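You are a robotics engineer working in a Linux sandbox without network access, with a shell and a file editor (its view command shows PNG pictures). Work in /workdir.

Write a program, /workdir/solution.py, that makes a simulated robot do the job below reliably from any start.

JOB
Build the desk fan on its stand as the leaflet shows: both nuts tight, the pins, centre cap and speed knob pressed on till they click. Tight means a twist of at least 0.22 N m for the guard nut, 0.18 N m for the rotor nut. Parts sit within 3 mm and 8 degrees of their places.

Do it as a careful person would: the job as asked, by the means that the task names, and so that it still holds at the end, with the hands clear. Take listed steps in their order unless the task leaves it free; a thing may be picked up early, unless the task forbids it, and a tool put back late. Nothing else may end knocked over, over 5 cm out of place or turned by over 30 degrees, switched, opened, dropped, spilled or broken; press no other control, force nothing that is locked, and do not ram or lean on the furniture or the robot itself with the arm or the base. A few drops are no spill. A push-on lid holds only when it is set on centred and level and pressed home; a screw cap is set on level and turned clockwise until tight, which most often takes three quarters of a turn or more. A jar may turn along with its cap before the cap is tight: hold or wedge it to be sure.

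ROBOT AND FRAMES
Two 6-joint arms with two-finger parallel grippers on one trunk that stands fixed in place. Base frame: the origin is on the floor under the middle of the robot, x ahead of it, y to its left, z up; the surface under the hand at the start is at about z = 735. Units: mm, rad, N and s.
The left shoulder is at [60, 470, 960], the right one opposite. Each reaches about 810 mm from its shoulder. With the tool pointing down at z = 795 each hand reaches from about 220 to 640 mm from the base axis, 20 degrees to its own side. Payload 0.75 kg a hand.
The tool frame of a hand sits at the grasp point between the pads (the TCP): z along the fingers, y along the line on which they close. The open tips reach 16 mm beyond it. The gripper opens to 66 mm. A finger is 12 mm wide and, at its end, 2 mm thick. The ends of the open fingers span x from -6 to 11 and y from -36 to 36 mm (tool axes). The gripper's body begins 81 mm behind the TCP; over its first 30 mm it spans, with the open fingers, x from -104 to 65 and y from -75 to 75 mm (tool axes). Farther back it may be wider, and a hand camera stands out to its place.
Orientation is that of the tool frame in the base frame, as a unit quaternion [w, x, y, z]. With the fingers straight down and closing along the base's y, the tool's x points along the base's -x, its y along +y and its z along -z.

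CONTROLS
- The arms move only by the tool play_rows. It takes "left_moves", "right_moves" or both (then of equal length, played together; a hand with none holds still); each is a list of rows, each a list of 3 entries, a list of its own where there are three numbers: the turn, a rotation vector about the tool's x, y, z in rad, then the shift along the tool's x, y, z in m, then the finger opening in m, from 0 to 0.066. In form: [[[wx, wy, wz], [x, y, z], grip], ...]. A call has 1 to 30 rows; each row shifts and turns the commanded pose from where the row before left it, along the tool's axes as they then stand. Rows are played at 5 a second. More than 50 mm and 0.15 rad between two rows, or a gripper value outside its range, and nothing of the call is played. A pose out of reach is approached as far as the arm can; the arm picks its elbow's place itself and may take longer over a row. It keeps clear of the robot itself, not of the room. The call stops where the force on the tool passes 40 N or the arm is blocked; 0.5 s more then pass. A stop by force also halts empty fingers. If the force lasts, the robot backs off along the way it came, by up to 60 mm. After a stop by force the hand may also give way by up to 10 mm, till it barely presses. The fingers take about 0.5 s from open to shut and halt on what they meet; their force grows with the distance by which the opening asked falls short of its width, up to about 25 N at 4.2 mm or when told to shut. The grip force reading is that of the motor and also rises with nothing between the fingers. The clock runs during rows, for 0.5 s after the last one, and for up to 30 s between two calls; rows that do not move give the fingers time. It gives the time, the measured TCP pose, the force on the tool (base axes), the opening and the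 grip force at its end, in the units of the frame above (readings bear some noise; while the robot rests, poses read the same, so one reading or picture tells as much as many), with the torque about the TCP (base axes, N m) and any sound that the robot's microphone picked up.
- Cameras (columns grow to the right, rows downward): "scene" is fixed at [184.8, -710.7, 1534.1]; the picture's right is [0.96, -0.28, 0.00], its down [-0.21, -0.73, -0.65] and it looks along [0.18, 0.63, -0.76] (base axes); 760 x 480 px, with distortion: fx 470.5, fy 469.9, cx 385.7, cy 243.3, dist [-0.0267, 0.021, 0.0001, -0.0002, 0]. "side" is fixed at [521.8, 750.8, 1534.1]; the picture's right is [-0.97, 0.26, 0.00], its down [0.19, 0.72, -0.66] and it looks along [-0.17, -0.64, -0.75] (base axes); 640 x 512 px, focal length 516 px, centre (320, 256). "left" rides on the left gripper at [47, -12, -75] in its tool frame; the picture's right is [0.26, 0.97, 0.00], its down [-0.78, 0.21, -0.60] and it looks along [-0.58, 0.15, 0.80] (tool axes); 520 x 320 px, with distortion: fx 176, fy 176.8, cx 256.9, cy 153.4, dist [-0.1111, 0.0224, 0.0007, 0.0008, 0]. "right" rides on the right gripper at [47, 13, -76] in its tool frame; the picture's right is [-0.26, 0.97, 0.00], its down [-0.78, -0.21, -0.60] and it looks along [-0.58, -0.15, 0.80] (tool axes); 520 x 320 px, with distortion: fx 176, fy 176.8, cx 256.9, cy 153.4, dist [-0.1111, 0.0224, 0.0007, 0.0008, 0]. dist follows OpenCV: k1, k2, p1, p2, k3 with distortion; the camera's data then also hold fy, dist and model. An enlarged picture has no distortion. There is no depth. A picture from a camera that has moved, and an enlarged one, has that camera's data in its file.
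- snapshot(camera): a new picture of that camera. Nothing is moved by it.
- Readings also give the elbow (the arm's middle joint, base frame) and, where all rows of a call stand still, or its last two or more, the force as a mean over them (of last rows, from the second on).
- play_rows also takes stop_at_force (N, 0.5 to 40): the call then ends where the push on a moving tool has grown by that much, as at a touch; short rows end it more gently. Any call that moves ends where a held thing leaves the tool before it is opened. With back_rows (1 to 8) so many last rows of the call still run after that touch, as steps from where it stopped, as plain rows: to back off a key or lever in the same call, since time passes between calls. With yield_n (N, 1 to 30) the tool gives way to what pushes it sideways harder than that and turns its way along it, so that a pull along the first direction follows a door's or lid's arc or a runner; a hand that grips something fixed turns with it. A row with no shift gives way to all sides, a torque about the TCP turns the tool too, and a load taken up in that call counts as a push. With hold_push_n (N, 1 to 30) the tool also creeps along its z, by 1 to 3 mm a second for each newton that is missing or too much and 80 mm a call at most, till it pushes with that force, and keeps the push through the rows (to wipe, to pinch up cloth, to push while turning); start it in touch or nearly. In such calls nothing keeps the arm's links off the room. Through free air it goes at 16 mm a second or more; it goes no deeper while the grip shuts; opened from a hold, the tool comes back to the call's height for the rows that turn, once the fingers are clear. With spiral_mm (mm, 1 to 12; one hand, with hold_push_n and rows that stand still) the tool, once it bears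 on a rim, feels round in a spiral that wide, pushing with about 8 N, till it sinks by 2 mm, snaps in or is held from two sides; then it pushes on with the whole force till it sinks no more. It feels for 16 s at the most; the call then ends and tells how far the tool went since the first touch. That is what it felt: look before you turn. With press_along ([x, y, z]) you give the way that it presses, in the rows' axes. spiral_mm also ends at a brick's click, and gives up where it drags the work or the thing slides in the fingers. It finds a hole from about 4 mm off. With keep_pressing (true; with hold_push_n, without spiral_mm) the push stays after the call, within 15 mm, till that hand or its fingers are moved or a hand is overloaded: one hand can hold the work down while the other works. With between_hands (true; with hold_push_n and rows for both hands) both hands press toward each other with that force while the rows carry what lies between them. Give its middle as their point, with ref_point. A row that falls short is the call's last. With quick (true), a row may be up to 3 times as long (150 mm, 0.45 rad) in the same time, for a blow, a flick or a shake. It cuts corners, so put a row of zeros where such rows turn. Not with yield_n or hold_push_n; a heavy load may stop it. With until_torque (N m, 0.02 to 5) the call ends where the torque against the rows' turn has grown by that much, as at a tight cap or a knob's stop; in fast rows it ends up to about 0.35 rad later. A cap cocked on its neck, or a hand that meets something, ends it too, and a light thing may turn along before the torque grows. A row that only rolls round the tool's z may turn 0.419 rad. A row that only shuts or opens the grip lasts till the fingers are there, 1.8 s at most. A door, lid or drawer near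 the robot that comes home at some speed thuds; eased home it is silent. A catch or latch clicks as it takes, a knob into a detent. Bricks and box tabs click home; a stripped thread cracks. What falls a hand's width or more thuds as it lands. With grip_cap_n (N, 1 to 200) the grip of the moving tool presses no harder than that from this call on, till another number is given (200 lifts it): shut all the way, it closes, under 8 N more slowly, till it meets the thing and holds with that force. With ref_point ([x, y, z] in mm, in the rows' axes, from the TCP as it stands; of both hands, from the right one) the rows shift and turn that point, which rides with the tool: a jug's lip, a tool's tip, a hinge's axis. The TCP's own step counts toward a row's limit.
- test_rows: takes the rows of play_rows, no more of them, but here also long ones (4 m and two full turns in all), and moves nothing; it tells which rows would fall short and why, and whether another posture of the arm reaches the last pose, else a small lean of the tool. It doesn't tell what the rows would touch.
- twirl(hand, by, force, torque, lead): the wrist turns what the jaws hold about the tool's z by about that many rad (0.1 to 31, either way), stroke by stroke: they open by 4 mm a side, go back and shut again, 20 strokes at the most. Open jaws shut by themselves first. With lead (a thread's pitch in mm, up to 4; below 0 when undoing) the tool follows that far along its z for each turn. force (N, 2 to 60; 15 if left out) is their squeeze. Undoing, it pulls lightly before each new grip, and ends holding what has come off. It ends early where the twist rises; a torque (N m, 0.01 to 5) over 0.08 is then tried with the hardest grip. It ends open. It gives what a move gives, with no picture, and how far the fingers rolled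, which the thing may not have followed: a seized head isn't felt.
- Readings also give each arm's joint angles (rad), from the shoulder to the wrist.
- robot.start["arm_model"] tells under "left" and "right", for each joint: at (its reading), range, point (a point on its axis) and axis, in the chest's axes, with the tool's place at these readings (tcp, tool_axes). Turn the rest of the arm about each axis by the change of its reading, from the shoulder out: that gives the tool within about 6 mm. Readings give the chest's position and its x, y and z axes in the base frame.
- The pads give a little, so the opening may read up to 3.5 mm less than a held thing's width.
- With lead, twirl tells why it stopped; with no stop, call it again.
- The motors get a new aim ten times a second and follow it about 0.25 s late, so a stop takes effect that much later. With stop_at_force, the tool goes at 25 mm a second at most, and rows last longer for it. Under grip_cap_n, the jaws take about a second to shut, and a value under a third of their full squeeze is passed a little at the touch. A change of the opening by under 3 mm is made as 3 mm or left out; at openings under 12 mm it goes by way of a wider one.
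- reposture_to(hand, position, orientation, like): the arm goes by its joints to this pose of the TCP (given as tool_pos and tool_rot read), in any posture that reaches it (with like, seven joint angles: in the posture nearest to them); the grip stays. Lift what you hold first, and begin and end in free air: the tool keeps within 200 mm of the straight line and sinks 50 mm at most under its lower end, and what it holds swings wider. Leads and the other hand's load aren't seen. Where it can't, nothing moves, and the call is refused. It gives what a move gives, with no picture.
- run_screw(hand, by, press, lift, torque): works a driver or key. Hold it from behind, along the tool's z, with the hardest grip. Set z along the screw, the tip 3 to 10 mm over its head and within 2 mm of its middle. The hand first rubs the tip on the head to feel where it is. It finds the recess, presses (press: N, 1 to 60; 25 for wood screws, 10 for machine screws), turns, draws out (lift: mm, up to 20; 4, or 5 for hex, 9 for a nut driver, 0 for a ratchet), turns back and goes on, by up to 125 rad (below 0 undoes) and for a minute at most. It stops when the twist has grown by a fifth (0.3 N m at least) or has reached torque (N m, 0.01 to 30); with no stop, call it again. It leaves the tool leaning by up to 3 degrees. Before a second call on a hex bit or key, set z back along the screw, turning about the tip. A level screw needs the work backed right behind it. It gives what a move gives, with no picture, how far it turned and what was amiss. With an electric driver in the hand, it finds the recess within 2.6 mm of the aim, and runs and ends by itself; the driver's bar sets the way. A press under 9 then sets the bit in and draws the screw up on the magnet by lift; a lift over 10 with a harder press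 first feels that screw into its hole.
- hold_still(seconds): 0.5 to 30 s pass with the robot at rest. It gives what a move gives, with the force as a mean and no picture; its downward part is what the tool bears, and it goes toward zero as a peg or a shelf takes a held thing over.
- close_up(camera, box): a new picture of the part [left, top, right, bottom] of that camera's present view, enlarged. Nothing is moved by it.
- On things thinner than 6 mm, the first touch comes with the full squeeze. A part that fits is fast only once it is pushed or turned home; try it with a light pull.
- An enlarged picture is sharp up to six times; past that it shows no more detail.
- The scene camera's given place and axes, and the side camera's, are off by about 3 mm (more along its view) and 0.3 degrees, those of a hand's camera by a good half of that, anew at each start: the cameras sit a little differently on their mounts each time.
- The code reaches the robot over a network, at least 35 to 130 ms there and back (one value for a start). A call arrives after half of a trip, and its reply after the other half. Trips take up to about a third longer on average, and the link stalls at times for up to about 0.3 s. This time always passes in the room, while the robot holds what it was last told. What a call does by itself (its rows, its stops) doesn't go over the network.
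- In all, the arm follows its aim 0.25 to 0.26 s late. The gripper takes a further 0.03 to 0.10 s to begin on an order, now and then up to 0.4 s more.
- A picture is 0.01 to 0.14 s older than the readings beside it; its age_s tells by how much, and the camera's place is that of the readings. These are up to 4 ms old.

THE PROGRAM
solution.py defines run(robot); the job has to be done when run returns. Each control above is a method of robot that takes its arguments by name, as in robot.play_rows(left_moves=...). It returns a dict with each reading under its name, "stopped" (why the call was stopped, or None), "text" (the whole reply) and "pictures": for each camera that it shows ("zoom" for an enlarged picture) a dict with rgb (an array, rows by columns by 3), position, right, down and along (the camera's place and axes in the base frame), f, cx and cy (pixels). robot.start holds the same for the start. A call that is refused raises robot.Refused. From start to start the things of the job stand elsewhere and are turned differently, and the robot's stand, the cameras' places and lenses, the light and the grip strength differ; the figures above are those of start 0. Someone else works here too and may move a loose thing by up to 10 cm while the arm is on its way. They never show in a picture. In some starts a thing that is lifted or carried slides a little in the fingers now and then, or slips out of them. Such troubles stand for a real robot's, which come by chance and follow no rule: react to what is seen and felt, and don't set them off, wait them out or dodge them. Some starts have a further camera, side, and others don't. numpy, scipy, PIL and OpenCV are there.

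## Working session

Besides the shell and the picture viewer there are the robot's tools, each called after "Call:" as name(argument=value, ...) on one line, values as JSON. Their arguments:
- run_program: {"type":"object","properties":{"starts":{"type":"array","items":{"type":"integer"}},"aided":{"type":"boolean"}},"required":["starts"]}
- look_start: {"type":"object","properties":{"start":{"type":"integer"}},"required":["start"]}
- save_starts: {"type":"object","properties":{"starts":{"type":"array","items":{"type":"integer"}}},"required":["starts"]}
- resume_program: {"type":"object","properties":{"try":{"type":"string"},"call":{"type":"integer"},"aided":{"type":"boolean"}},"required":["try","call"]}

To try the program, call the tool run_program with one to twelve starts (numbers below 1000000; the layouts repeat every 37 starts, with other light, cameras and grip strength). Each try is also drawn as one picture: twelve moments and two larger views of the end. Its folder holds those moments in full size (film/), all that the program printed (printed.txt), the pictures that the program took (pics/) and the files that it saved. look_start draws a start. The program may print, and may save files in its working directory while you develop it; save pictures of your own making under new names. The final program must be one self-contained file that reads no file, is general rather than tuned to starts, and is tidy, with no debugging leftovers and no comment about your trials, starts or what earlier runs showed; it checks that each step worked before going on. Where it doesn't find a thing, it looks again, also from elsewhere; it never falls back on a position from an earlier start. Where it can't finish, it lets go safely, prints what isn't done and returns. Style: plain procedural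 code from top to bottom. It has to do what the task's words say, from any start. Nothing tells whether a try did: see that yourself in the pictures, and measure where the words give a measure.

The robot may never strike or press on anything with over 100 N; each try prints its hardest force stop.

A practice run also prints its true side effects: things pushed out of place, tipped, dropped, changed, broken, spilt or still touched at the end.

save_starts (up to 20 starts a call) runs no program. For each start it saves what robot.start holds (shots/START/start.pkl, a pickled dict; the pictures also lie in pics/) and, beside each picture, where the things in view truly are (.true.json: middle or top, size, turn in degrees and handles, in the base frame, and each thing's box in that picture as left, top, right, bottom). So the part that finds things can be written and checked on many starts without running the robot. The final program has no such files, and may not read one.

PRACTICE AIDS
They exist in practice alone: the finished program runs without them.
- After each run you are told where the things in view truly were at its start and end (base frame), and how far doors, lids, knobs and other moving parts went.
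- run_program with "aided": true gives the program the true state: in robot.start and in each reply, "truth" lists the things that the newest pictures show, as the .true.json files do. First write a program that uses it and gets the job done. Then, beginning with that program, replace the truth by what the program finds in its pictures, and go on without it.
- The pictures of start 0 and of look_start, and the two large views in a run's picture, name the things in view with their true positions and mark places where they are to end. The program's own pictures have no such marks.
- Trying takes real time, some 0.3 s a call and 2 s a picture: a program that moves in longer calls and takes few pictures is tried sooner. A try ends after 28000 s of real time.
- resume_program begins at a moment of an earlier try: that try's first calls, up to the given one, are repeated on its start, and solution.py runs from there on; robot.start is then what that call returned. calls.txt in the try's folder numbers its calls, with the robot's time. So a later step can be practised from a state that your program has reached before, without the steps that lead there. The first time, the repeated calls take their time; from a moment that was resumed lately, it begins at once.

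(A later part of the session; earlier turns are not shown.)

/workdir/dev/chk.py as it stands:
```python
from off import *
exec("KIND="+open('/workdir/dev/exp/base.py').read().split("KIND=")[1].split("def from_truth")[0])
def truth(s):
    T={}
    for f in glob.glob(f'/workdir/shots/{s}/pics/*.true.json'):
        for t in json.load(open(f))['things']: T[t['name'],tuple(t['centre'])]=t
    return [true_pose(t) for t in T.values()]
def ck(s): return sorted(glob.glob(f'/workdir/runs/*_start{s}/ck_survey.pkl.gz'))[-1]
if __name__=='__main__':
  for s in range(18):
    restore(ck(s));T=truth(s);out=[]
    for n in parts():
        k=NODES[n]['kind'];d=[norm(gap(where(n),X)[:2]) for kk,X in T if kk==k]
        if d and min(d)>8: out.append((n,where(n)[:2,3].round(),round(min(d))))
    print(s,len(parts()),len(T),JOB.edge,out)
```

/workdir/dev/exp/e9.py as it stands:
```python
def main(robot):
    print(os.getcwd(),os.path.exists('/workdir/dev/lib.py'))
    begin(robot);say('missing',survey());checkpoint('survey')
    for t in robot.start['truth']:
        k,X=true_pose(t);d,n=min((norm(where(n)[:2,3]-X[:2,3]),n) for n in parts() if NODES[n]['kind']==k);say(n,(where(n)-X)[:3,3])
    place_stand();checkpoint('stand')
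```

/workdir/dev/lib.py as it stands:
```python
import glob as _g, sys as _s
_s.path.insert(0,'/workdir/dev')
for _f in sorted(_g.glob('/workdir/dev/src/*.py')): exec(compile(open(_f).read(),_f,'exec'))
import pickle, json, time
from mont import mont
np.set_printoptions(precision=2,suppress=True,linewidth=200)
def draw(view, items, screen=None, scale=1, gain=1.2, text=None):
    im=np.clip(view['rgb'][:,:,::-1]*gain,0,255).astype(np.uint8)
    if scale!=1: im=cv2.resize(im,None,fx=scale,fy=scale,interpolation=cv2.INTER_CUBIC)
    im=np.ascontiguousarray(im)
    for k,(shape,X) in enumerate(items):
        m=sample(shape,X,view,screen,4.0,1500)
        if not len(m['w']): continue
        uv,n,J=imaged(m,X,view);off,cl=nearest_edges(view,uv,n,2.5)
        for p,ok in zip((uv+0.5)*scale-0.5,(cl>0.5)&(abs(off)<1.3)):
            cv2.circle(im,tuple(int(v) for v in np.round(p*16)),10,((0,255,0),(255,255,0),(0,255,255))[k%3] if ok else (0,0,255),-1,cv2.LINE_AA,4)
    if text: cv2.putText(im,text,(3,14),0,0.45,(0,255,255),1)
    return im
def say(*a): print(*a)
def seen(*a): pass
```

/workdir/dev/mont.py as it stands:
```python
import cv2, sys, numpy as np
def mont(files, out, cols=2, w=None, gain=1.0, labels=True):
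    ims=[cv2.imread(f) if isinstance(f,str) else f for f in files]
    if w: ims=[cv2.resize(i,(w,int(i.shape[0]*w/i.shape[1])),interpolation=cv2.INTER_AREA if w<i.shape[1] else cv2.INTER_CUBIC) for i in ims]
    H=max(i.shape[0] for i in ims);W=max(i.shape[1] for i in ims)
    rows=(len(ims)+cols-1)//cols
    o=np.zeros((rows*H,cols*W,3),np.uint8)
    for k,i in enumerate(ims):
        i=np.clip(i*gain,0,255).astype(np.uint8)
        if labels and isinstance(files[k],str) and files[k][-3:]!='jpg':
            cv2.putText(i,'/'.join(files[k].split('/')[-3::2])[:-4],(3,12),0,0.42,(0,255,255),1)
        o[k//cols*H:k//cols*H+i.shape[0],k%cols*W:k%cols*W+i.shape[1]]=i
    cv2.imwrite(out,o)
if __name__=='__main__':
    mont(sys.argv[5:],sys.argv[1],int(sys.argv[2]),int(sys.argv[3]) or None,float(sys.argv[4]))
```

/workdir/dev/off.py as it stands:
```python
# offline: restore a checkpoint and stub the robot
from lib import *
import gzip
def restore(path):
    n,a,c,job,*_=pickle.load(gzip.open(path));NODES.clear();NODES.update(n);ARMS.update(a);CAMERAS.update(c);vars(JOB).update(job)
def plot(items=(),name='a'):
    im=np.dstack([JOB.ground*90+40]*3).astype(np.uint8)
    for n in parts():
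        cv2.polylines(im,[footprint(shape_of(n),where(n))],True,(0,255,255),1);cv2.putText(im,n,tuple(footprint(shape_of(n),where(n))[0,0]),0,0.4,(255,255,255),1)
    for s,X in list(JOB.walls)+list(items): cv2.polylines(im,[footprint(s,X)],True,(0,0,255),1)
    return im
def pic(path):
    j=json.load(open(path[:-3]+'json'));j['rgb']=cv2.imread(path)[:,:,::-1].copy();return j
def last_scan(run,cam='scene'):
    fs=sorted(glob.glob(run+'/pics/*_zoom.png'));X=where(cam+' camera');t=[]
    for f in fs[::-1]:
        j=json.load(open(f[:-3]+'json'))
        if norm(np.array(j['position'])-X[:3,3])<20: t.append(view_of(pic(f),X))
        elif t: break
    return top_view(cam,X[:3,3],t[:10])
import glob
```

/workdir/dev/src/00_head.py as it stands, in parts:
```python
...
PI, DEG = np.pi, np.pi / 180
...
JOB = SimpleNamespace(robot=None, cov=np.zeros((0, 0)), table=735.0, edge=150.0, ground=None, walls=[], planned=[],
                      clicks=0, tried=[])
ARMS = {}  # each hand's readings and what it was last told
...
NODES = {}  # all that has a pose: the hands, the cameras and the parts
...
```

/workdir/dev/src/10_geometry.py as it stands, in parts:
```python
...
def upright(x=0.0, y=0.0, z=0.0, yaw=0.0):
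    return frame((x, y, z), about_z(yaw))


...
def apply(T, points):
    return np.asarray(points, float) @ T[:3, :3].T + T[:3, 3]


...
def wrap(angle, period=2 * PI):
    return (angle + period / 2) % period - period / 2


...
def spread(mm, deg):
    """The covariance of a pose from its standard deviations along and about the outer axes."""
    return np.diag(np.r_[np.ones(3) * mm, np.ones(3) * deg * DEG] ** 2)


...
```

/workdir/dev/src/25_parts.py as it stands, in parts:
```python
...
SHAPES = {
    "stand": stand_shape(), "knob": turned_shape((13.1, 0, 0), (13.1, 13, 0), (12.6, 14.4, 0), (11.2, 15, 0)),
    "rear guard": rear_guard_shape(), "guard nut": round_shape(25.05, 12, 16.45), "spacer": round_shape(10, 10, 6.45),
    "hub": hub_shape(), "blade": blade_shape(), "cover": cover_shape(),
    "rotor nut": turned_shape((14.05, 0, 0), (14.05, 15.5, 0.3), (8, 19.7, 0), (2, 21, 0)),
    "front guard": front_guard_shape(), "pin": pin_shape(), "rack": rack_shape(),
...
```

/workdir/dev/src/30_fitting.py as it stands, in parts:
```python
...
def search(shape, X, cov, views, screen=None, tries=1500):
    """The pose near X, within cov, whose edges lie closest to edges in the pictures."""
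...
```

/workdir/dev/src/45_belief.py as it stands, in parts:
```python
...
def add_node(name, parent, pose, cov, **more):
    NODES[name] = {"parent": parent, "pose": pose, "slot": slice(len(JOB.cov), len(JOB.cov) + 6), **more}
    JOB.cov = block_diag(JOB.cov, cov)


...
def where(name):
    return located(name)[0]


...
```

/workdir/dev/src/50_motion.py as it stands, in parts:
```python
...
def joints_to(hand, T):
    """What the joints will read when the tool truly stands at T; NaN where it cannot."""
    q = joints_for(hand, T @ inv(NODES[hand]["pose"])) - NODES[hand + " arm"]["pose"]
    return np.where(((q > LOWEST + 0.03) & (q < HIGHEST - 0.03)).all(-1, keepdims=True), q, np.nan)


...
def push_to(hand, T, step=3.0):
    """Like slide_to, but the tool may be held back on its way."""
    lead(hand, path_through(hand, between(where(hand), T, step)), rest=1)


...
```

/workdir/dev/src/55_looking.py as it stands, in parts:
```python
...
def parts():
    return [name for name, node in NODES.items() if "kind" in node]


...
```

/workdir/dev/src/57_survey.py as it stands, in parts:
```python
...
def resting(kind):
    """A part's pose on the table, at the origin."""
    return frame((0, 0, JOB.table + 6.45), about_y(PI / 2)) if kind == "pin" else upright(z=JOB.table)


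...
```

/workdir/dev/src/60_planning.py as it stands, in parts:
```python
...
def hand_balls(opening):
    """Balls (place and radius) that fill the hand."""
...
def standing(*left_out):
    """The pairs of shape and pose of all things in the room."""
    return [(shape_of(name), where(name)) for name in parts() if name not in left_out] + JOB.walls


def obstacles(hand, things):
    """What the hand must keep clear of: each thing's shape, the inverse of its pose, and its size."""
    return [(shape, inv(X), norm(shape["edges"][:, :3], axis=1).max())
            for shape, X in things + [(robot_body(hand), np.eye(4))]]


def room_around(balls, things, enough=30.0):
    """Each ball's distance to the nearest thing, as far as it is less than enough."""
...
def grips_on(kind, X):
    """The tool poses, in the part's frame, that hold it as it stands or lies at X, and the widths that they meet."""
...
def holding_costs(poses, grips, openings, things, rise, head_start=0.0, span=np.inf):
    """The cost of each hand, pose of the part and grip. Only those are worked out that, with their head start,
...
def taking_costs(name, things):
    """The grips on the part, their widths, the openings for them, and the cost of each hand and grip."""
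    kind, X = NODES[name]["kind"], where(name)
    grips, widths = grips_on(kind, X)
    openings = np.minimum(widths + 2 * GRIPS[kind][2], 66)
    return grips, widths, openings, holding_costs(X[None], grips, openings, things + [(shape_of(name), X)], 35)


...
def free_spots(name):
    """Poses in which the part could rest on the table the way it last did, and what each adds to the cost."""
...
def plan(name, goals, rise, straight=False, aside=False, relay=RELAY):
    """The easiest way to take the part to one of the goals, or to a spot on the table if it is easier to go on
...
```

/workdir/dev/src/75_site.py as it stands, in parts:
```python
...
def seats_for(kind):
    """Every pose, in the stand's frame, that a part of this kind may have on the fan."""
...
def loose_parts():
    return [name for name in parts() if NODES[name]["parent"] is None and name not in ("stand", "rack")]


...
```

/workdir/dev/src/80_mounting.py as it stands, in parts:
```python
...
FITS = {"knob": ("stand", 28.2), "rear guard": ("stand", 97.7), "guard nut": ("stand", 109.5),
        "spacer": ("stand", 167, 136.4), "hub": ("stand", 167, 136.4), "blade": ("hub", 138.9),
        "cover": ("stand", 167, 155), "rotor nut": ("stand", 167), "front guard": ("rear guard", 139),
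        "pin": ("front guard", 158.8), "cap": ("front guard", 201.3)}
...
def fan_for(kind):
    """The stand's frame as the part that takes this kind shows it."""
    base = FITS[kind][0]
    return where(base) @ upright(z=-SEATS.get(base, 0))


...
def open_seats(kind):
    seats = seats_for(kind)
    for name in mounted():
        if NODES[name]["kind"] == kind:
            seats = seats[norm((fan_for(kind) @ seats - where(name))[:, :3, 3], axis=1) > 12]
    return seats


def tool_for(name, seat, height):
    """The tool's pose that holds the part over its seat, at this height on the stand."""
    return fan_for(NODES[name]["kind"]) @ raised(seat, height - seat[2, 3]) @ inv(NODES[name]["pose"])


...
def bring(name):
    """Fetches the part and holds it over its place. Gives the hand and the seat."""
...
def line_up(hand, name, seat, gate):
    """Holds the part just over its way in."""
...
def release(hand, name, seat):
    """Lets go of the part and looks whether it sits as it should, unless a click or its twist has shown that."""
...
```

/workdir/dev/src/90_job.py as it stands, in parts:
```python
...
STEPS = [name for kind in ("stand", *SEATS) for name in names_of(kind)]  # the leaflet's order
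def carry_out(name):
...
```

```bash
cd /workdir; sed -n '/===== pin 3/,/GONE/p' runs/026_start6/log.txt | cut -c1-130 | sed -n '6,42p'; RUN=026 dev/V 6 4 390 762 763 859 860 861 862 863 864
```

```text
1178.2 c1405   see 812 right pin 3 m0.84 n65 s0  [ 0.9 -0.1 -0.7] [-0.8 -0.5 -0.5]
1181.3 c1407   see 813 right pin 3 m0.86 n69 s0  [ 0.1 -0.1 -0.3] [-1.1  1.1 -0.1]
1185.7 c1411   see 814 right pin 3 m0.83 n81 s5  [-2.8 -2.2  0.4] [-0.5 -0.5 -0.9]
1185.7 c1411 PLAN pin 3 left cost 6.28 True [394. 130. 880.] tilt [28. 62.]
1201.0 c1414   see 815 left pin 3 m0.88 n75 s1  [-0.7 -1.9 -0.2] [-0.7 -0.9 -0.1]
1202.5 c1416   see 816 left pin 3 m0.87 n78 s1  [-0.1 -0.1  0.4] [ 0.1 -1.  -0.1]
1207.5 c1421 grip pin 3 11.2 [ 2.56  1.93 -0.47]
1209.0 c1423   see 817 left pin 3 m0.82 n56 s4  [-2.6 -1.4  1.9] [ 0.3 -0.7 -0.4]
1217.7 c1426   see 818 left pin 3 m0.93 n62 s1  [0.7 0.2 1. ] [-0.1  0.5 -0.6]
1217.7 c1427   see 819 scene stand m0.86 n105 s0  [-0.1  0.3  0.3] [ 0. -0.  0.]
1217.7 c1428   see 820 side stand m0.75 n281 s1  [-0.3  0.5 -0.6] [ 0.1  0.  -0.1]
1217.7 c1429   see 821 left stand m0.73 n13 s0 BAD [ 0.3  0.8 -0. ] [ 0.1 -0.  -0. ]
1217.7 c1430   see 822 scene front guard m0.81 n526 s2  [0.2 0.  0.3] [0. 0. 0.]
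1217.7 c1431   see 823 scene pin 3 m0.00 n0 s0 BAD [0. 0. 0.] [0. 0. 0.]
1217.7 c1432   see 824 side front guard m0.79 n643 s0  [ 0.3 -0.4  0.5] [-0. -0.  0.]
1217.7 c1433   see 825 side pin 3 m0.93 n15 s4 BAD [-0.1  1.6  1.8] [ 0.1 -0.2 -0.1]
1217.7 c1434   see 826 left front guard m0.83 n619 s6  [ 0.5  1.2 -2. ] [0.5 0.2 0.1]
1217.7 c1435   see 827 left pin 3 m0.87 n86 s1  [0.5 0.2 0.7] [0.1 0.4 1.2]
1221.1 c1437   see 828 left pin 3 m0.92 n62 s0  [0.1 0.  0.2] [-0.1 -0.1  0.9]
1221.1 c1438   see 829 scene stand m0.88 n97 s0  [-0.1  0.6  0.8] [ 0.  -0.   0.1]
1221.1 c1439   see 830 side stand m0.73 n281 s1  [-0.3  0.6 -0.7] [ 0.1  0.  -0.1]
1221.1 c1440   see 831 left stand m0.62 n11 s1 BAD [-0.6 -0.2 -0.2] [0.  0.1 0.1]
1221.1 c1441   see 832 scene front guard m0.81 n590 s2  [0.2 0.  0.3] [ 0.  0. -0.]
1221.1 c1442   see 833 scene pin 3 m0.00 n0 s0 BAD [0. 0. 0.] [0. 0. 0.]
1221.1 c1443   see 834 side front guard m0.78 n642 s0  [ 0.3 -0.4  0.5] [-0. -0.  0.]
1221.1 c1444   see 835 side pin 3 m1.00 n12 s4 BAD [1.3 0.8 1.2] [ 0.1 -0.2 -0.2]
1221.1 c1445   see 836 left front guard m0.85 n605 s2  [-0.4  0.2  0.4] [ 0.1  0.2 -0.1]
1221.1 c1446   see 837 left pin 3 m0.82 n86 s2  [0.3 0.1 0.3] [-0.6 -1.   3.7]
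1224.9 c1448   see 838 left pin 3 m0.92 n60 s0  [ 0.  -0.   0.1] [-0.1  0.4 -1.7]
1224.9 c1449   see 839 left stand m0.78 n21 s0 BAD [-0.5  0.7 -0.1] [-0.   0.   0.1]
1224.9 c1450 SEARCH left 0.7270147802038897 607.161727689619 [-1.07  0.62 -0.58  0.   -0.    1.57]
1224.9 c1451   see 840 left stand m0.61 n16 s1 BAD [ 1.   2.5 -0.1] [ 0.  -0.   0.1]
1224.9 c1452   see 841 left front guard m0.82 n562 s3  [ 0.3 -0.5 -0.4] [0.2 0.3 0.2]
1236.0 c1458 lined up False pin 3 rel [-72.36 -71.23 161.85] [-5.7  2.5 26.4]
1236.0 c1458 TROUBLE out of the left arm's reach
1250.0 c1462   see 842 left pin 3 m0.89 n59 s2  [ 0.4 -0.7 -0.3] [7.2 4.2 0.5]
1258.9 c1469   see 843 left pin 3 m0.17 n25 s1 BAD [ 0.7 -0.8  0.4] [0.3 0.2 0.4]
```

```bash
cd /workdir; sed -n '/===== pin 2/,/===== pin 3/p' runs/026_start6/log.txt | cut -c1-130 | sed -n '5,32p' | grep -v "scene\|side"; cat > /tmp/p3.py <<'E'
import sys;sys.path.insert(0,'/workdir/dev')
from off import *
restore('/workdir/runs/026_start6/ck_pin_1.pkl.gz')
name='pin 2'
w=plan(name,fan_for('pin')@open_seats('pin'),28.5)
T=where(name)@w['grip'];print(where(name),T,joints_to(w['hand'],T),w['cost'])
b=hand_balls(w['opening']);b[:,:3]=apply(T,b[:,:3]);r=room_around(b,obstacles('right',standing(name)),60);print(b[np.argsort(r)[:4]],np.sort(r)[:4]);print((b[:,2]-b[:,3]).round()[-24:])
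cv2.imwrite('/workdir/view/b.png',plot()[:,:900])
E
python /tmp/p3.py; ls runs/026_start6/pics | wc -l; ls runs/026_start6/pics | sed -n '1700,1720p'; RUN=026 dev/V 6 2 520 762 763
```

```text
1093.0 c1315   < play_rows stopped in row 1 (right hand): the force on the tool passed its limit at 40 N (the readings are from af
1093.0 c1315 TROUBLE the right arm was stopped: stopped in row 1 (right hand): the force on the tool passed its limit at 40 N (the
1105.7 c1331 GONE []
1105.7 c1331 MISSING []
1105.7 c1331 PLAN pin 2 right cost 4.30 True [249.  -8. 881.] tilt [36. 54.]
1116.2 c1333   see 772 right pin 2 m0.89 n81 s1  [ 0.1  0.9 -0.6] [-3.6 -3.3 -0.1]
1117.7 c1335   see 773 right pin 2 m0.88 n80 s1  [-0.1  0.1 -0.1] [4.5 4.8 0.1]
1125.3 c1343 grip pin 2 11.2 [-1.51  1.92  1.37]
1126.9 c1345   see 774 right pin 2 m0.95 n79 s1  [ 1.5 -1.5  0.5] [0.7 1.4 0.2]
1131.1 c1347   see 775 right pin 2 m0.85 n82 s0  [ 0.6  0.2 -0.2] [ 0.2 -0.8  1.7]
1131.1 c1350   see 778 right stand m0.80 n10 s1 BAD [-1.3  0.8 -0.6] [0.1 0.2 0.1]
1131.1 c1355   see 783 right front guard m0.86 n663 s2  [-0.4  0.6 -0.1] [0.3 0.1 0.1]
1131.1 c1356   see 784 right pin 2 m0.85 n119 s0  [-0.2 -0.2  0.1] [ 0.1 -0.4  1.3]
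1134.7 c1358   see 785 right pin 2 m0.89 n86 s0  [ 0.1  0.  -0. ] [ 0.2 -0.3 -1.9]
[[  -0.     -0.74    0.68  391.67]
 [   0.      0.68    0.74 -397.84]
 [  -1.      0.     -0.    741.45]
 [   0.      0.      0.      1.  ]] [[  -0.55   -0.74   -0.4   404.01]
 [  -0.6     0.68   -0.43 -384.4 ]
 [   0.59    0.     -0.81  750.02]
 [   0.      0.      0.      1.  ]] [ 0.39  0.78  1.61 -0.25  1.34 -0.25] 2.7945457284690667
[[ 496.83 -295.18  783.98   22.  ]
 [ 449.53 -374.02  774.01   10.  ]
 [ 485.05 -284.36  783.98   22.  ]
 [ 478.22 -315.44  803.96   22.  ]] [29 37 37 37]
[783. 783. 792. 802. 802. 802. 802. 802. 802. 821. 821. 821. 821. 821. 831. 831. 762. 762. 782. 782. 780. 805. 817. 862.]
1864
873_zoom.png
874_zoom.json
874_zoom.png
875_zoom.json
875_zoom.png
876_zoom.json
876_zoom.png
877_zoom.json
877_zoom.png
878_zoom.json
878_zoom.png
879_zoom.json
879_zoom.png
880_zoom.json
880_zoom.png
881_zoom.json
881_zoom.png
882_zoom.json
882_zoom.png
883_zoom.json
883_zoom.png
```

View /workdir/view/a.png

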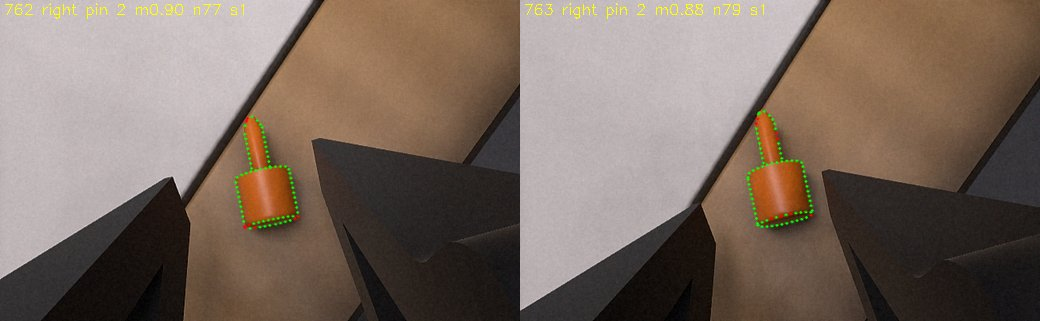

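```bash
cd /workdir; python dev/mont.py view/a.png 2 760 1.1 shots/6/pics/000_scene.png shots/1/pics/000_scene.png shots/7/pics/000_scene.png shots/11/pics/000_scene.png shots/14/pics/000_scene.png shots/13/pics/000_scene.png
```

```text
(no output)
```

View /workdir/view/a.png

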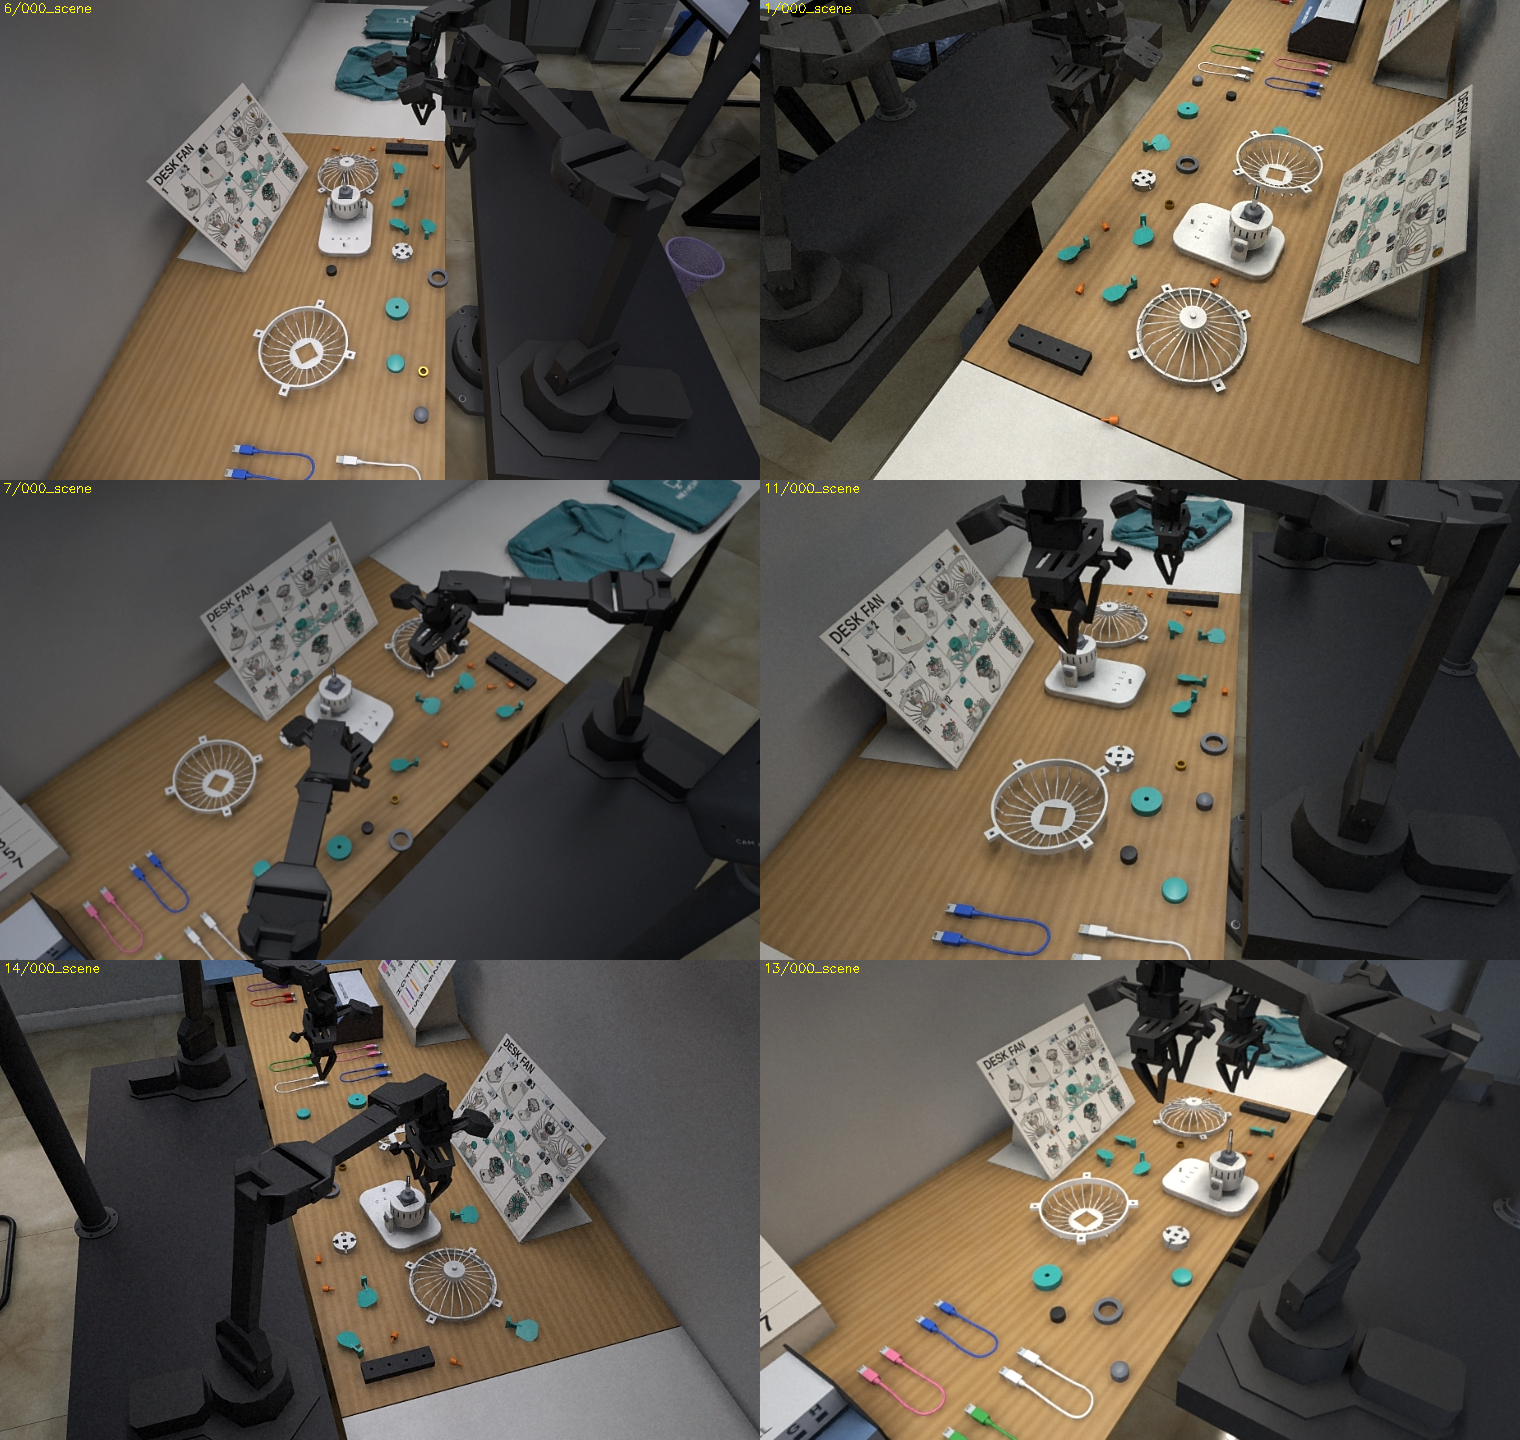

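```bash
cd /workdir/dev; export OMP_NUM_THREADS=1; cat > dry.py <<'E'
# kinematic dry run from the survey checkpoints: python dry.py starts [jitter seed]
import sys,glob as _g;sys.path.insert(0,'/workdir/dev')
exec(open('/workdir/dev/lib.py').read());exec(open('/workdir/dev/off.py').read().replace('from lib import *',''));exec(open('/workdir/dev/chk.py').read().replace('from off import *','').split("if __name__")[0])
import warnings;warnings.simplefilter('ignore')
LOG=[];W={}
def say(*a): LOG.append(' '.join(str(x) for x in a))
def checkpoint(*a): pass
def state(*a): pass
def rel(*a): return ''
def lead(hand,path,opening=None,rest=0):
    a=ARMS[hand];a['q']=path[-1];a['aim']=path[-1];a['opening']=a['opening'] if opening is None else opening
    return {'stopped':None,'text':''}
follow=lead
def bear(*a,**k): pass
def set_fingers(hand,opening,wait=2,**o): ARMS[hand]['opening']=opening;ARMS[hand]['width']=opening or W['w']-1
_grasp=grasp
def grasp(name,way): W['w']=way['width'];W['n']+=1;_grasp(name,way)
def look(*a,**k): return {'match':1}
def look_at_fan(*a,**k): pass
def take_stock(): pass
def loosen(*a): pass
def enter(hand,name,seat,gate): line_up(hand,name,seat,gate);push_to(hand,tool_for(name,seat,max(gate-5.5,seat[2,3]-2)),2)
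def press(hand,name,*a,**k): JOB.clicks+=1
def screw_on(name):
    hand,seat=bring(name);enter(hand,name,seat,FITS[name][1]);push_to(hand,tool_for(name,seat,seat[2,3]));release(hand,name,seat)
def prepare(s,jit=0):
    restore(ck(s));JOB.robot=SimpleNamespace(Refused=ZeroDivisionError);JOB.tried=[];JOB.cov*=1e-6
    T=truth(s);pins=[X for k,X in T if k=='pin']
    if s in(10,12,13):
        for k,X in enumerate(pins): NODES['pin %d'%(k+1)].update(pose=X,rest=X)
    if 'spacer' not in NODES:
        X=[X for k,X in T if k=='spacer'][0];add_node('spacer',None,X,spread(0.01,0.01),kind='spacer',rest=X)
    if s==11: JOB.edge=195;JOB.ground[:45]=0
def jitter(rng,n=3):
    for name in rng.permutation([p for p in loose_parts() if 'guard'!=p[-5:]])[:n]:
        spots,_=free_spots(name);d=norm((spots-where(name))[:,:2,3],axis=1);k=np.flatnonzero((d<100)&(d>50))
        if len(k): NODES[name]['pose']=NODES[name]['rest']=spots[rng.choice(k)]
def dry(s,jit=0):
    prepare(s);LOG.clear();W['n']=0;t=time.process_time();res='ok';rng=np.random.default_rng(jit*100+s)
    if jit: jitter(rng,8)
    for name in STEPS:
        say('=====',name)
        try: carry_out(name)
        except Trouble as e: res='FAIL %s: %s'%(name,e);break
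    site=[l for l in LOG if l.startswith('SITE')][0]
    hard=[' '.join(l.split()[1:3])[:8].replace(' l','').replace(' r','')+'='+l.split('cost ')[1].split()[0][:3] for l in LOG if l.startswith('PLAN') and 'True' in l and float(l.split('cost ')[1].split()[0])>3.5]
    print(s,'e%d'%JOB.edge,site.split('->')[1].split('cost')[0],'aside',sum(l.startswith('ASIDE') for l in LOG),'grips',W['n'],'%.0fs'%(time.process_time()-t),res,hard,flush=True)
    open(f'/tmp/dry{s}.txt','w').write('\n'.join(LOG))
    cv2.imwrite(f'/tmp/dry{s}.png',plot(JOB.planned)[:,100:1250])
if __name__=='__main__':
    for s in eval(sys.argv[1]): dry(s,int(sys.argv[2]) if len(sys.argv)>2 else 0)
E
cat > D <<'E'
#!/bin/bash
export OMP_NUM_THREADS=1; cd /workdir/dev
python dry.py "range(0,18,2)" $1 > /tmp/d0.txt 2>&1 & python dry.py "range(1,18,2)" $1 > /tmp/d1.txt 2>&1; wait; sort -n /tmp/d0.txt /tmp/d1.txt | cut -c1-220
E
chmod +x D; time ./D
```

```text
0 e196  [291.   0.] 165  aside 3 grips 16 25s FAIL pin 1: no way to bring the pin 1 to its place ['pin 1=inf']
1 e253  [428.  80.] -90  aside 3 grips 26 42s ok ['pin 4=5.5']
2 e336  [431. 160.] 165  aside 2 grips 25 37s ok ['knobef=4.3', 'front gu=4.2', 'pin 4=4.8']
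3 e243  [398.  60.] -75  aside 2 grips 22 47s FAIL pin 4: no way to bring the pin 4 to its place ['hubeft=4.5', 'pin 1=3.6', 'pin 3=3.5', 'pin 4=inf']
4 e245  [320.   0.] 90  aside 3 grips 24 53s ok ['pin 3=4.8']
5 e250  [345.  20.] 180  aside 4 grips 15 19s FAIL blade 4: no clear way for the right arm ['blade 4=5.7']
6 e247  [322.  60.] 180  aside 4 grips 25 52s ok ['pin 1=4.1', 'pin 3=5.8', 'pin 4=6.0']
7 e246  [361. -80.] -15  aside 3 grips 14 24s FAIL rotor nut: no way to bring the rotor nut to its place ['hubigh=7.7', 'rotor nu=inf']
8 e296  [371.  80.] 90  aside 2 grips 11 17s FAIL blade 4: no way to bring the blade 4 to its place ['blade 3=4.3', 'blade 4=inf']
9 e293  [368.  40.] 0  aside 3 grips 13 14s FAIL blade 4: no clear way for the right arm ['blade 4=5.1']
10 e245  [340.  40.] 15  aside 3 grips 21 46s FAIL pin 4: no way to bring the pin 4 to its place ['pin 1=3.7', 'pin 2=4.9', 'pin 3=5.0', 'pin 4=inf']
11 e195  [310.   0.] -165  aside 4 grips 18 27s FAIL pin 1: no way to bring the pin 1 to its place ['pin 1=inf']
12 e222  [317. -20.] 90  aside 3 grips 20 43s FAIL pin 3: no way to bring the pin 3 to its place ['pin 1=4.6', 'pin 3=inf']
13 e243  [326.    94.36] 87  aside 1 grips 22 42s ok ['pin 1=3.5']
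14 e195  [ 442.86 -107.91] -169  aside 2 grips 17 42s FAIL pin 1: no way to bring the pin 1 to its place ['pin 1=inf']
15 e291  [366. 260.] 180  aside 2 grips 23 28s FAIL pin 4: no way to bring the pin 4 to its place ['pin 2=4.1', 'pin 4=inf']
16 e195  [390.  60.] -105  aside 4 grips 27 54s ok ['pin 2=3.8']
17 e218  [373.  60.] 15  aside 2 grips 18 34s FAIL pin 3: no way to bring the pin 3 to its place ['knobef=5.6', 'spacer=3.6', 'pin 3=inf']
real	6m13.611s
user	10m28.197s
sys	0m19.243s
```

```bash
cd /workdir/dev; export OMP_NUM_THREADS=1; for s in 0 14 15 17; do grep -e PLAN -e ASIDE /tmp/dry$s.txt | tail -4 | cut -c1-100; done; python mont.py ../view/a.png 2 800 1 /tmp/dry0.png /tmp/dry14.png /tmp/dry15.png /tmp/dry17.png
```

```text
PLAN cover left cost 0.02 True [291.   0. 887.] tilt [0. 0.]
PLAN rotor nut left cost 0.01 True [291.   0. 902.] tilt [0. 0.]
PLAN front guard right cost 0.09 True [291.   0. 881.] tilt [0. 0.]
PLAN pin 1 left cost inf True [378.  50. 891.] tilt [ 36. 126.]
PLAN rotor nut left cost 1.84 False [301.  35. 735.] tilt [0. 0.]
PLAN rotor nut right cost 0.05 True [ 443. -108.  889.] tilt [0. 0.]
PLAN front guard right cost 0.02 True [ 443. -108.  869.] tilt [0. 0.]
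PLAN pin 1 left cost inf True [498. -25. 879.] tilt [ 36. 126.]
PLAN pin 2 right cost 4.15 True [295. 189. 891.] tilt [36. 54.]
PLAN pin 3 right cost 5.01 False [400. -66. 741.] tilt [15. 15.]
PLAN pin 3 left cost 2.81 True [295. 331. 891.] tilt [45. 45.]
PLAN pin 4 left cost inf True [437. 189. 891.] tilt [ 36. 126.]
PLAN pin 1 right cost 3.43 True [323. -27. 891.] tilt [28. 62.]
PLAN pin 2 right cost 12.15 False [ 375. -164.  741.] tilt [37. 37.]
PLAN pin 2 left cost 3.48 True [423. 147. 891.] tilt [45. 45.]
PLAN pin 3 left cost inf True [286. 110. 891.] tilt [ 36. 126.]
```

View /workdir/view/a.png

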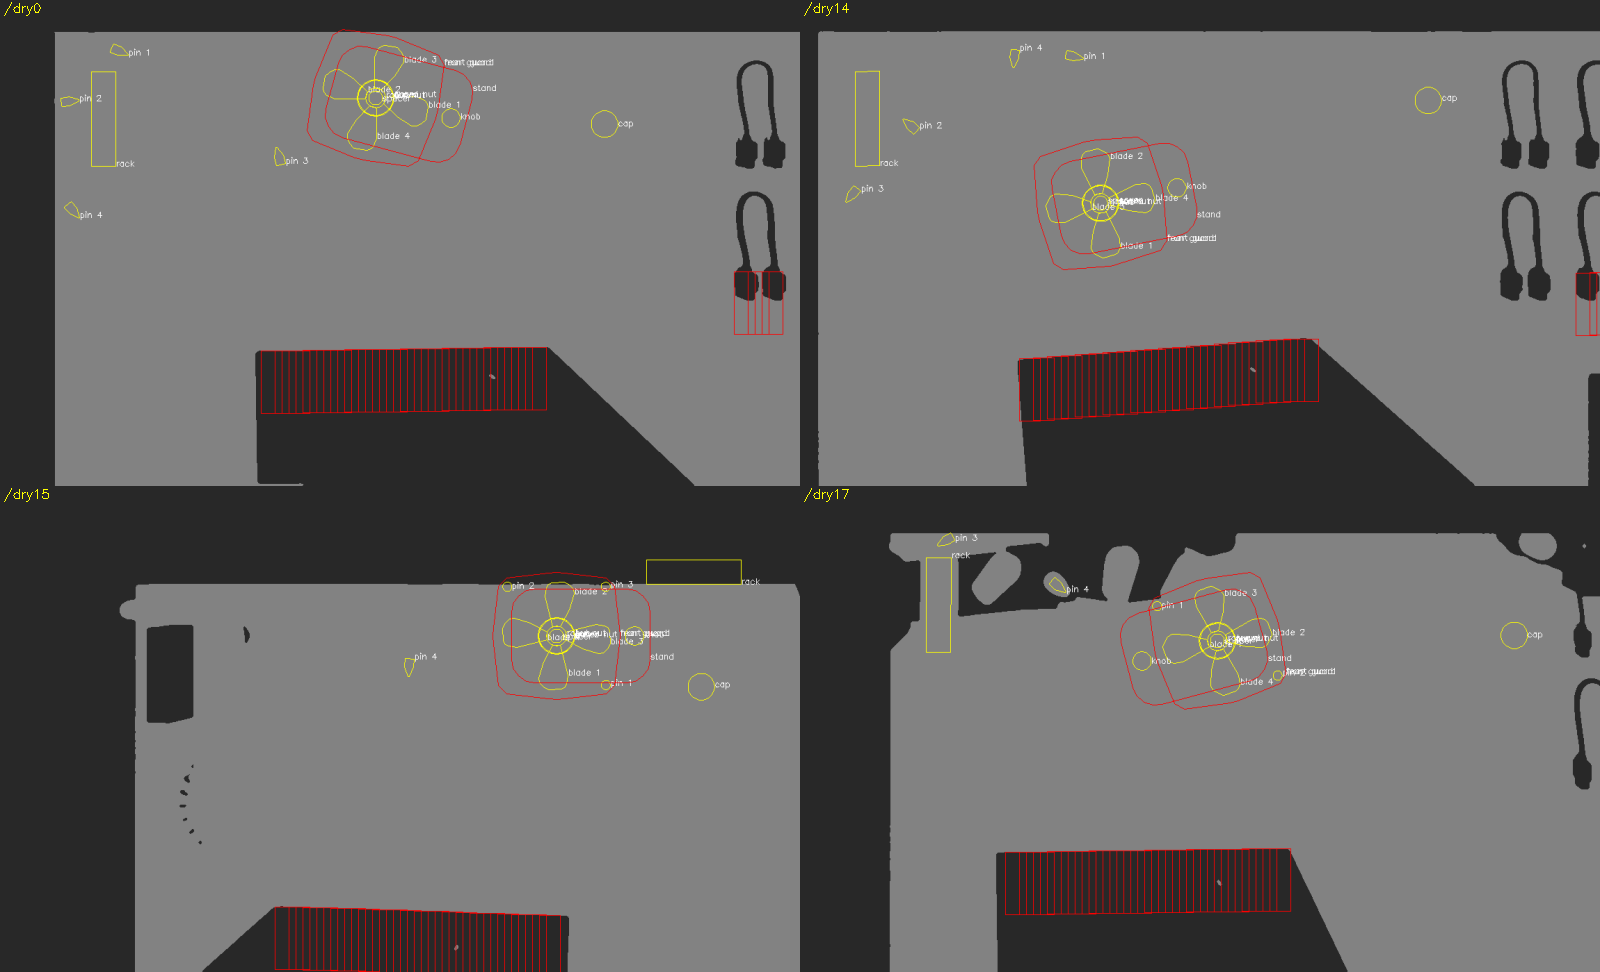

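```bash
cd /workdir/dev; export OMP_NUM_THREADS=1; cat > /tmp/p4.py <<'E'
import sys;sys.argv=['',"[]"]
exec(open('/workdir/dev/dry.py').read())
for s in range(18):
    prepare(s);out=[]
    for n in loose_parts():
        c=taking_costs(n,standing(n))[3].min()
        if c>3: X=where(n);out.append('%s %s h%d c%.1f/%.1f'%(n,X[:2,3].round(),np.arctan2(-X[1,2],-X[0,2])/DEG,c,taking_costs(n,[])[3].min()))
    print(s,'e',JOB.edge,'rack',where('rack')[:2,3].round(),out)
E
python /tmp/p4.py; cat body.py | head -50
```

```text
0 e 196 rack [ 321. -391.] ['pin 1 [ 224. -368.] h66 cinf/inf']
1 e 253 rack [ 376. -340.] ['pin 1 [577. -95.] h74 c3.8/0.6']
2 e 336 rack [122. 576.] ['knob [641. 202.] h81 c4.4/0.5']
3 e 243 rack [ 372. -397.] []
4 e 245 rack [ 371. -394.] []
5 e 250 rack [ 371. -340.] ['blade 1 [577. -41.] h-50 c3.1/1.1']
6 e 247 rack [180. 341.] []
7 e 246 rack [170. 160.] ['hub [629. -19.] h-49 cinf/2.5']
8 e 296 rack [ 417. -391.] []
9 e 293 rack [ 419. -391.] []
10 e 245 rack [ 374. -444.] []
11 e 195 rack [ 323. -352.] ['pin 1 [223.  31.] h-88 cinf/inf']
12 e 222 rack [709. 728.] []
13 e 243 rack [223. 288.] []
14 e 195 rack [ 321. -443.] ['pin 1 [ 232. -146.] h75 cinf/inf']
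15 e 291 rack [274. 457.] []
16 e 195 rack [ 111. -117.] []
17 e 218 rack [ 321. -341.] ['knob [234. 522.] h-56 c3.8/3.8', 'pin 2 [ 232. -392.] h-66 c3.4/3.4', 'pin 3 [ 228. -331.] h-60 cinf/3.4']
import sys,os,re;sys.path.insert(0,'/workdir/dev')
from lib import *
from collections import Counter
D=pickle.load(open('/workdir/runs/022_start7/k.pkl','rb'))
OK,BAD,c=[],[],Counter()
for h,P,t in D:
    m=re.search(r"\(row (\d+): ([^;]*);",t)
    if not m: c['ok']+=1;OK+=[(h,T) for T in P[1:]];continue
    k=int(m[1])-1;c[m[2],k>1]+=1
    if k>1:
        OK+=[(h,T) for T in P[1:k]]
        if 'body' in m[2]: BAD.append((h,P[k]))
if __name__=='__main__':
    print(c)
    im=np.full((500,1300,3),255,np.uint8)
    for lst,col in ((OK[::6],(0,200,0)),(BAD,(0,0,255))):
      for h,T in lst:
        b=hand_balls(40);p=apply(T,b[:,:3]);k=np.argmin(p[:,0]-b[:,3]+1.0*np.maximum(p[:,2]-b[:,3]-760,0))
        cv2.circle(im,(int(650+apply(T,TIP)[1]),int(apply(T,TIP)[0])),2,col,-1)
    cv2.imwrite('view/a.png',im)
    for lst in (OK,BAD):
        r=[]
        for h,T in lst:
            b=hand_balls(40);b[:,:3]=apply(T,b[:,:3]);r.append(room_around(b,obstacles(h,[]),200).min())
        print(np.percentile(r,[0,1,5,25,50,75,90,95,99,100]).round())
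```

```bash
cd /workdir/dev; export OMP_NUM_THREADS=1; cat > /tmp/p5.py <<'E'
import sys;sys.argv=['',"[]"]
exec(open('/workdir/dev/dry.py').read())
prepare(0)
grips,widths=grips_on('pin',resting('pin'))
def fan(S): return [(SHAPES['stand'],S)]+[(SHAPES[k],S@seats_for(k)[0]) for k in('rear guard','front guard')]
# crowding of each grip and spin at lug 0 with a benign arm
S=upright(400,250,735,0);goals=S@seats_for('pin')[:24]
things=obstacles('left',fan(S))[:-1]
def crowd(T,o):
    balls=hand_balls(o);wanted=np.clip(2+0.12*(15-balls[:,2]),2,14);balls[:,:3]=apply(T,balls[:,:3])
    return (room_around(balls,things)/wanted).min()
for g in range(0,len(grips),3):
    T=goals[0]@grips[g];tilt=np.arccos(-T[2,2])/DEG
    if tilt<70:
        o={}
        for G in goals:
            T=G@grips[g];phi=wrap(np.arctan2(-T[1,2],-T[0,2])-PI/4)/DEG;o[round(phi)]=crowd(T,21)
        print(g,round(tilt),'xup' if T[2,0]>0 else 'xdown',' '.join('%d:%.1f'%(k,o[k]) for k in sorted(o) if k>=0))
print('left-arm lug cost by shaft distance; lug angle from the far direction 0,30,..180')
for d in (380,440,500,540,580,620,680,740):
    a=-0.8;row=[]
    for ang in range(0,181,30):
        S=upright(60+d*np.cos(a),470+d*np.sin(a),735,a+ang*DEG-PI/4)
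        c=holding_costs(S@seats_for('pin')[:24],grips,widths+8,fan(S),29,0,0.01)[0];row.append(c.min())
    print(d,np.array(row))
E
python /tmp/p5.py
```

```text
15 62 xup 0:1.7 15:1.7 30:0.6 45:-0.2 60:-1.2 75:-1.3 90:-1.3 105:-1.3 120:-0.7 135:-1.6 150:-1.4 165:-1.7
18 54 xup 0:2.1 15:1.8 30:0.7 45:0.1 60:-0.9 75:-1.2 90:-1.2 105:-1.2 120:-0.9 135:-1.1 150:-1.3 165:-1.7
21 45 xup 0:2.1 15:1.9 30:0.8 45:0.3 60:-0.7 75:-1.1 90:-1.1 105:-1.1 120:-1.1 135:-1.0 150:-1.5 165:-1.5 180:-1.3
24 54 xdown 0:1.7 15:1.7 30:0.8 45:-0.3 60:-0.7 75:-1.4 90:-1.3 105:-1.4 120:-1.1 135:-1.0 150:-0.9 165:-0.9
27 62 xdown 0:1.5 15:1.5 30:0.5 45:-0.3 60:-1.0 75:-1.5 90:-1.3 105:-1.5 120:-0.9 135:-0.9 150:-1.3 165:-1.3
left-arm lug cost by shaft distance; lug angle from the far direction 0,30,..180
380 [ inf 3.89 1.3  1.3  1.31 1.33 2.02]
440 [ inf  inf 1.73 1.31 1.33 1.34 1.88]
500 [ inf  inf 7.47 1.35 1.34 1.35 2.08]
540 [ inf  inf  inf 1.36 1.35 1.36 2.22]
580 [ inf  inf  inf 2.43 1.36 1.37 2.25]
620 [ inf  inf  inf 5.94 1.38 1.38 2.23]
680 [ inf  inf  inf  inf 1.41 1.39 2.08]
740 [ inf  inf  inf  inf 3.28 1.43 1.74]
```

```bash
cd /workdir; cat > dev/stat.py <<'E'
import sys,glob,re,collections
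R=collections.defaultdict(list)
for d in sorted(glob.glob('/workdir/runs/%s_start*'%sys.argv[1]),key=lambda p:int(p.split('start')[1])):
    txt=open(d+'/log.txt').read();parts=re.split(r'\n *([0-9.]+) c\d+ ===== ','\n'+txt)
    for k in range(1,len(parts),2):
        name=parts[k+1].split('\n')[0].rstrip(' 1234');b=parts[k+1]
        ts=re.findall(r'\n *([0-9.]+) c\d+ ',b);dt=float(ts[-1])-float(parts[k]) if ts else 0
        s=''
        for l in b.split('\n'):
            if ' lined up ' in l: s+='L' if 'True' in l else 'l'
            elif ' spiral ' in l: s+='@'
            elif ' TROUBLE' in l: s+='!'
            elif ' PLAN ' in l and 'False' in l: s+='r'
            elif ' ASIDE ' in l: s+='a'
            elif 'snap' in l: s+='c'+re.search(r'bear (\d+)|$',b[b.index(l):]).group(0)[5:]
        R[name].append('%s:%s/%d'%(d.split('start')[1],s,dt))
for n,v in R.items(): print(n,' '.join(v))
E
python dev/stat.py 026; for s in 1 2 3 4 5 6; do grep -h "DONE" runs/026_start$s/log.txt | sed 's/.*DONE \([a-z ]*\)[0-9]* *rel \[[^]]*\] \[[^]]*\] \(\[[^]]*\]\).*/\1\2/' | grep -v -e pin -e blade | tr -s ' ' | paste -sd' '; done
```

```text
stand 1:aaa/145 2:aa/135 3:aa/120 4:aaa/159 5:aaa/161 6:aaaa/156
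knob 1:Lc7/35 2:Lc11/40 3:Lc15/36 4:lc23/53 5:Lc11/31 6:Lc15/38
rear guard 1:L/41 2:ll/48 3:L/39 4:lL/55 5:l/40 6:ll/47
guard nut 1:rL/231 2:L/185 3:L/195 4:rl/241 5:L/175 6:L/179
spacer 1:Ll/44 2:lL/44 3:lL/52 4:lL/52 5:Ll/47 6:Ll/47
hub 1:LL/43 2:lL/47 3:l@/55 4:lL/55 5:Ll/46 6:LL/42
blade 1:l/44 1:L/41 1:rL/67 1:!!!!!!/82 2:l@/64 2:rL/68 2:L/38 2:rl/74 3:rl/72 3:rL@L/100 3:L/41 3:rl/78 4:L/44 4:l/50 4:l@/74 4:l@/57 5:rl@/79 5:l@/50 5:l/43 5:!L/76 6:L/37 6:L/42 6:L@/53 6:rL@/82
cover 2:Ll/48 3:LL/41 4:ll/60 5:LL/41 6:lL/45
rotor nut 2:L/179 3:L/202 4:L/193 5:L/225 6:l/209
front guard 2:l/54 3:l/54 4:L/51 5:l/47 6:L/45
pin 2:Lc11/58 2:rlc15/83 2:rlc11/76 2:rlc11/76 3:lc15/54 3:rLc11/86 3:r!rlc11/137 3:lc11/49 4:Lc11/53 4:Lc7/57 4:r!rLc11/155 4:rLc15/96 5:lc15/51 5:rLc15/70 5:!!!!!!/133 6:Lc11/50 6:!lc7/75 6:rl!!!!!!/229
cap 2:Lc15/56 3:lc11/64 4:lL@!!!!!!/178
knob [0.16 0.27 0.89] rear guard [0.99 0.01 0.18] guard nut [ 0.14 -0.16 0.23] spacer [0.24 0.02 0.29] hub [ 0.29 -0.12 0.07]
knob [0.45 0.33 0.41] rear guard [0.75 0.01 0.05] guard nut [ 0.13 -0.21 0.09] spacer [ 0.73 -0.03 0.27] hub [ 0.15 -0.1 0.15] cover [ 0.1 -0.11 0.13] rotor nut [ 0.3 -0.23 0.63] front guard [ 1.19 -0.2 1.33] cap [0.24 0.29 0.19]
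knob [0.04 0.37 0.43] rear guard [ 0.91 -0.08 0.41] guard nut [ 0.19 -0.23 0.15] spacer [ 0.49 -0.41 0.33] hub [ 0.25 -0.25 0.19] cover [0.43 0.05 0.1 ] rotor nut [0.45 0.28 0.71] front guard [ 1.41 -0.14 0.04] cap [0.39 0.46 0.06]
knob [0.23 0.46 1.12] rear guard [ 1.32 -0.19 0.29] guard nut [ 0.26 -0.39 0.19] spacer [ 0.65 -0.24 0.06] hub [ 0.2 -0.32 0.33] cover [ 0.62 -0.17 0.09] rotor nut [0.18 0.07 0.5 ] front guard [ 1.37 -0.08 0.09]
knob [0.35 0.42 0.81] rear guard [0.82 0.08 0.07] guard nut [ 0.18 -0.15 0.34] spacer [0.51 0.02 0.2 ] hub [ 0.23 -0.11 0.14] cover [ 0.17 -0.12 0.27] rotor nut [0.16 0.12 0.44] front guard [ 1.74 -0.2 0.19]
knob [0.38 0.61 1.53] rear guard [0.38 0.15 1.94] guard nut [0.34 0.02 0.31] spacer [0.28 0.18 0.2 ] hub [ 0.43 -0.02 0.15] cover [0.39 0.25 0.24] rotor nut [ 0.29 -0.06 1.07] front guard [ 0.11 -0.16 0.22]
```

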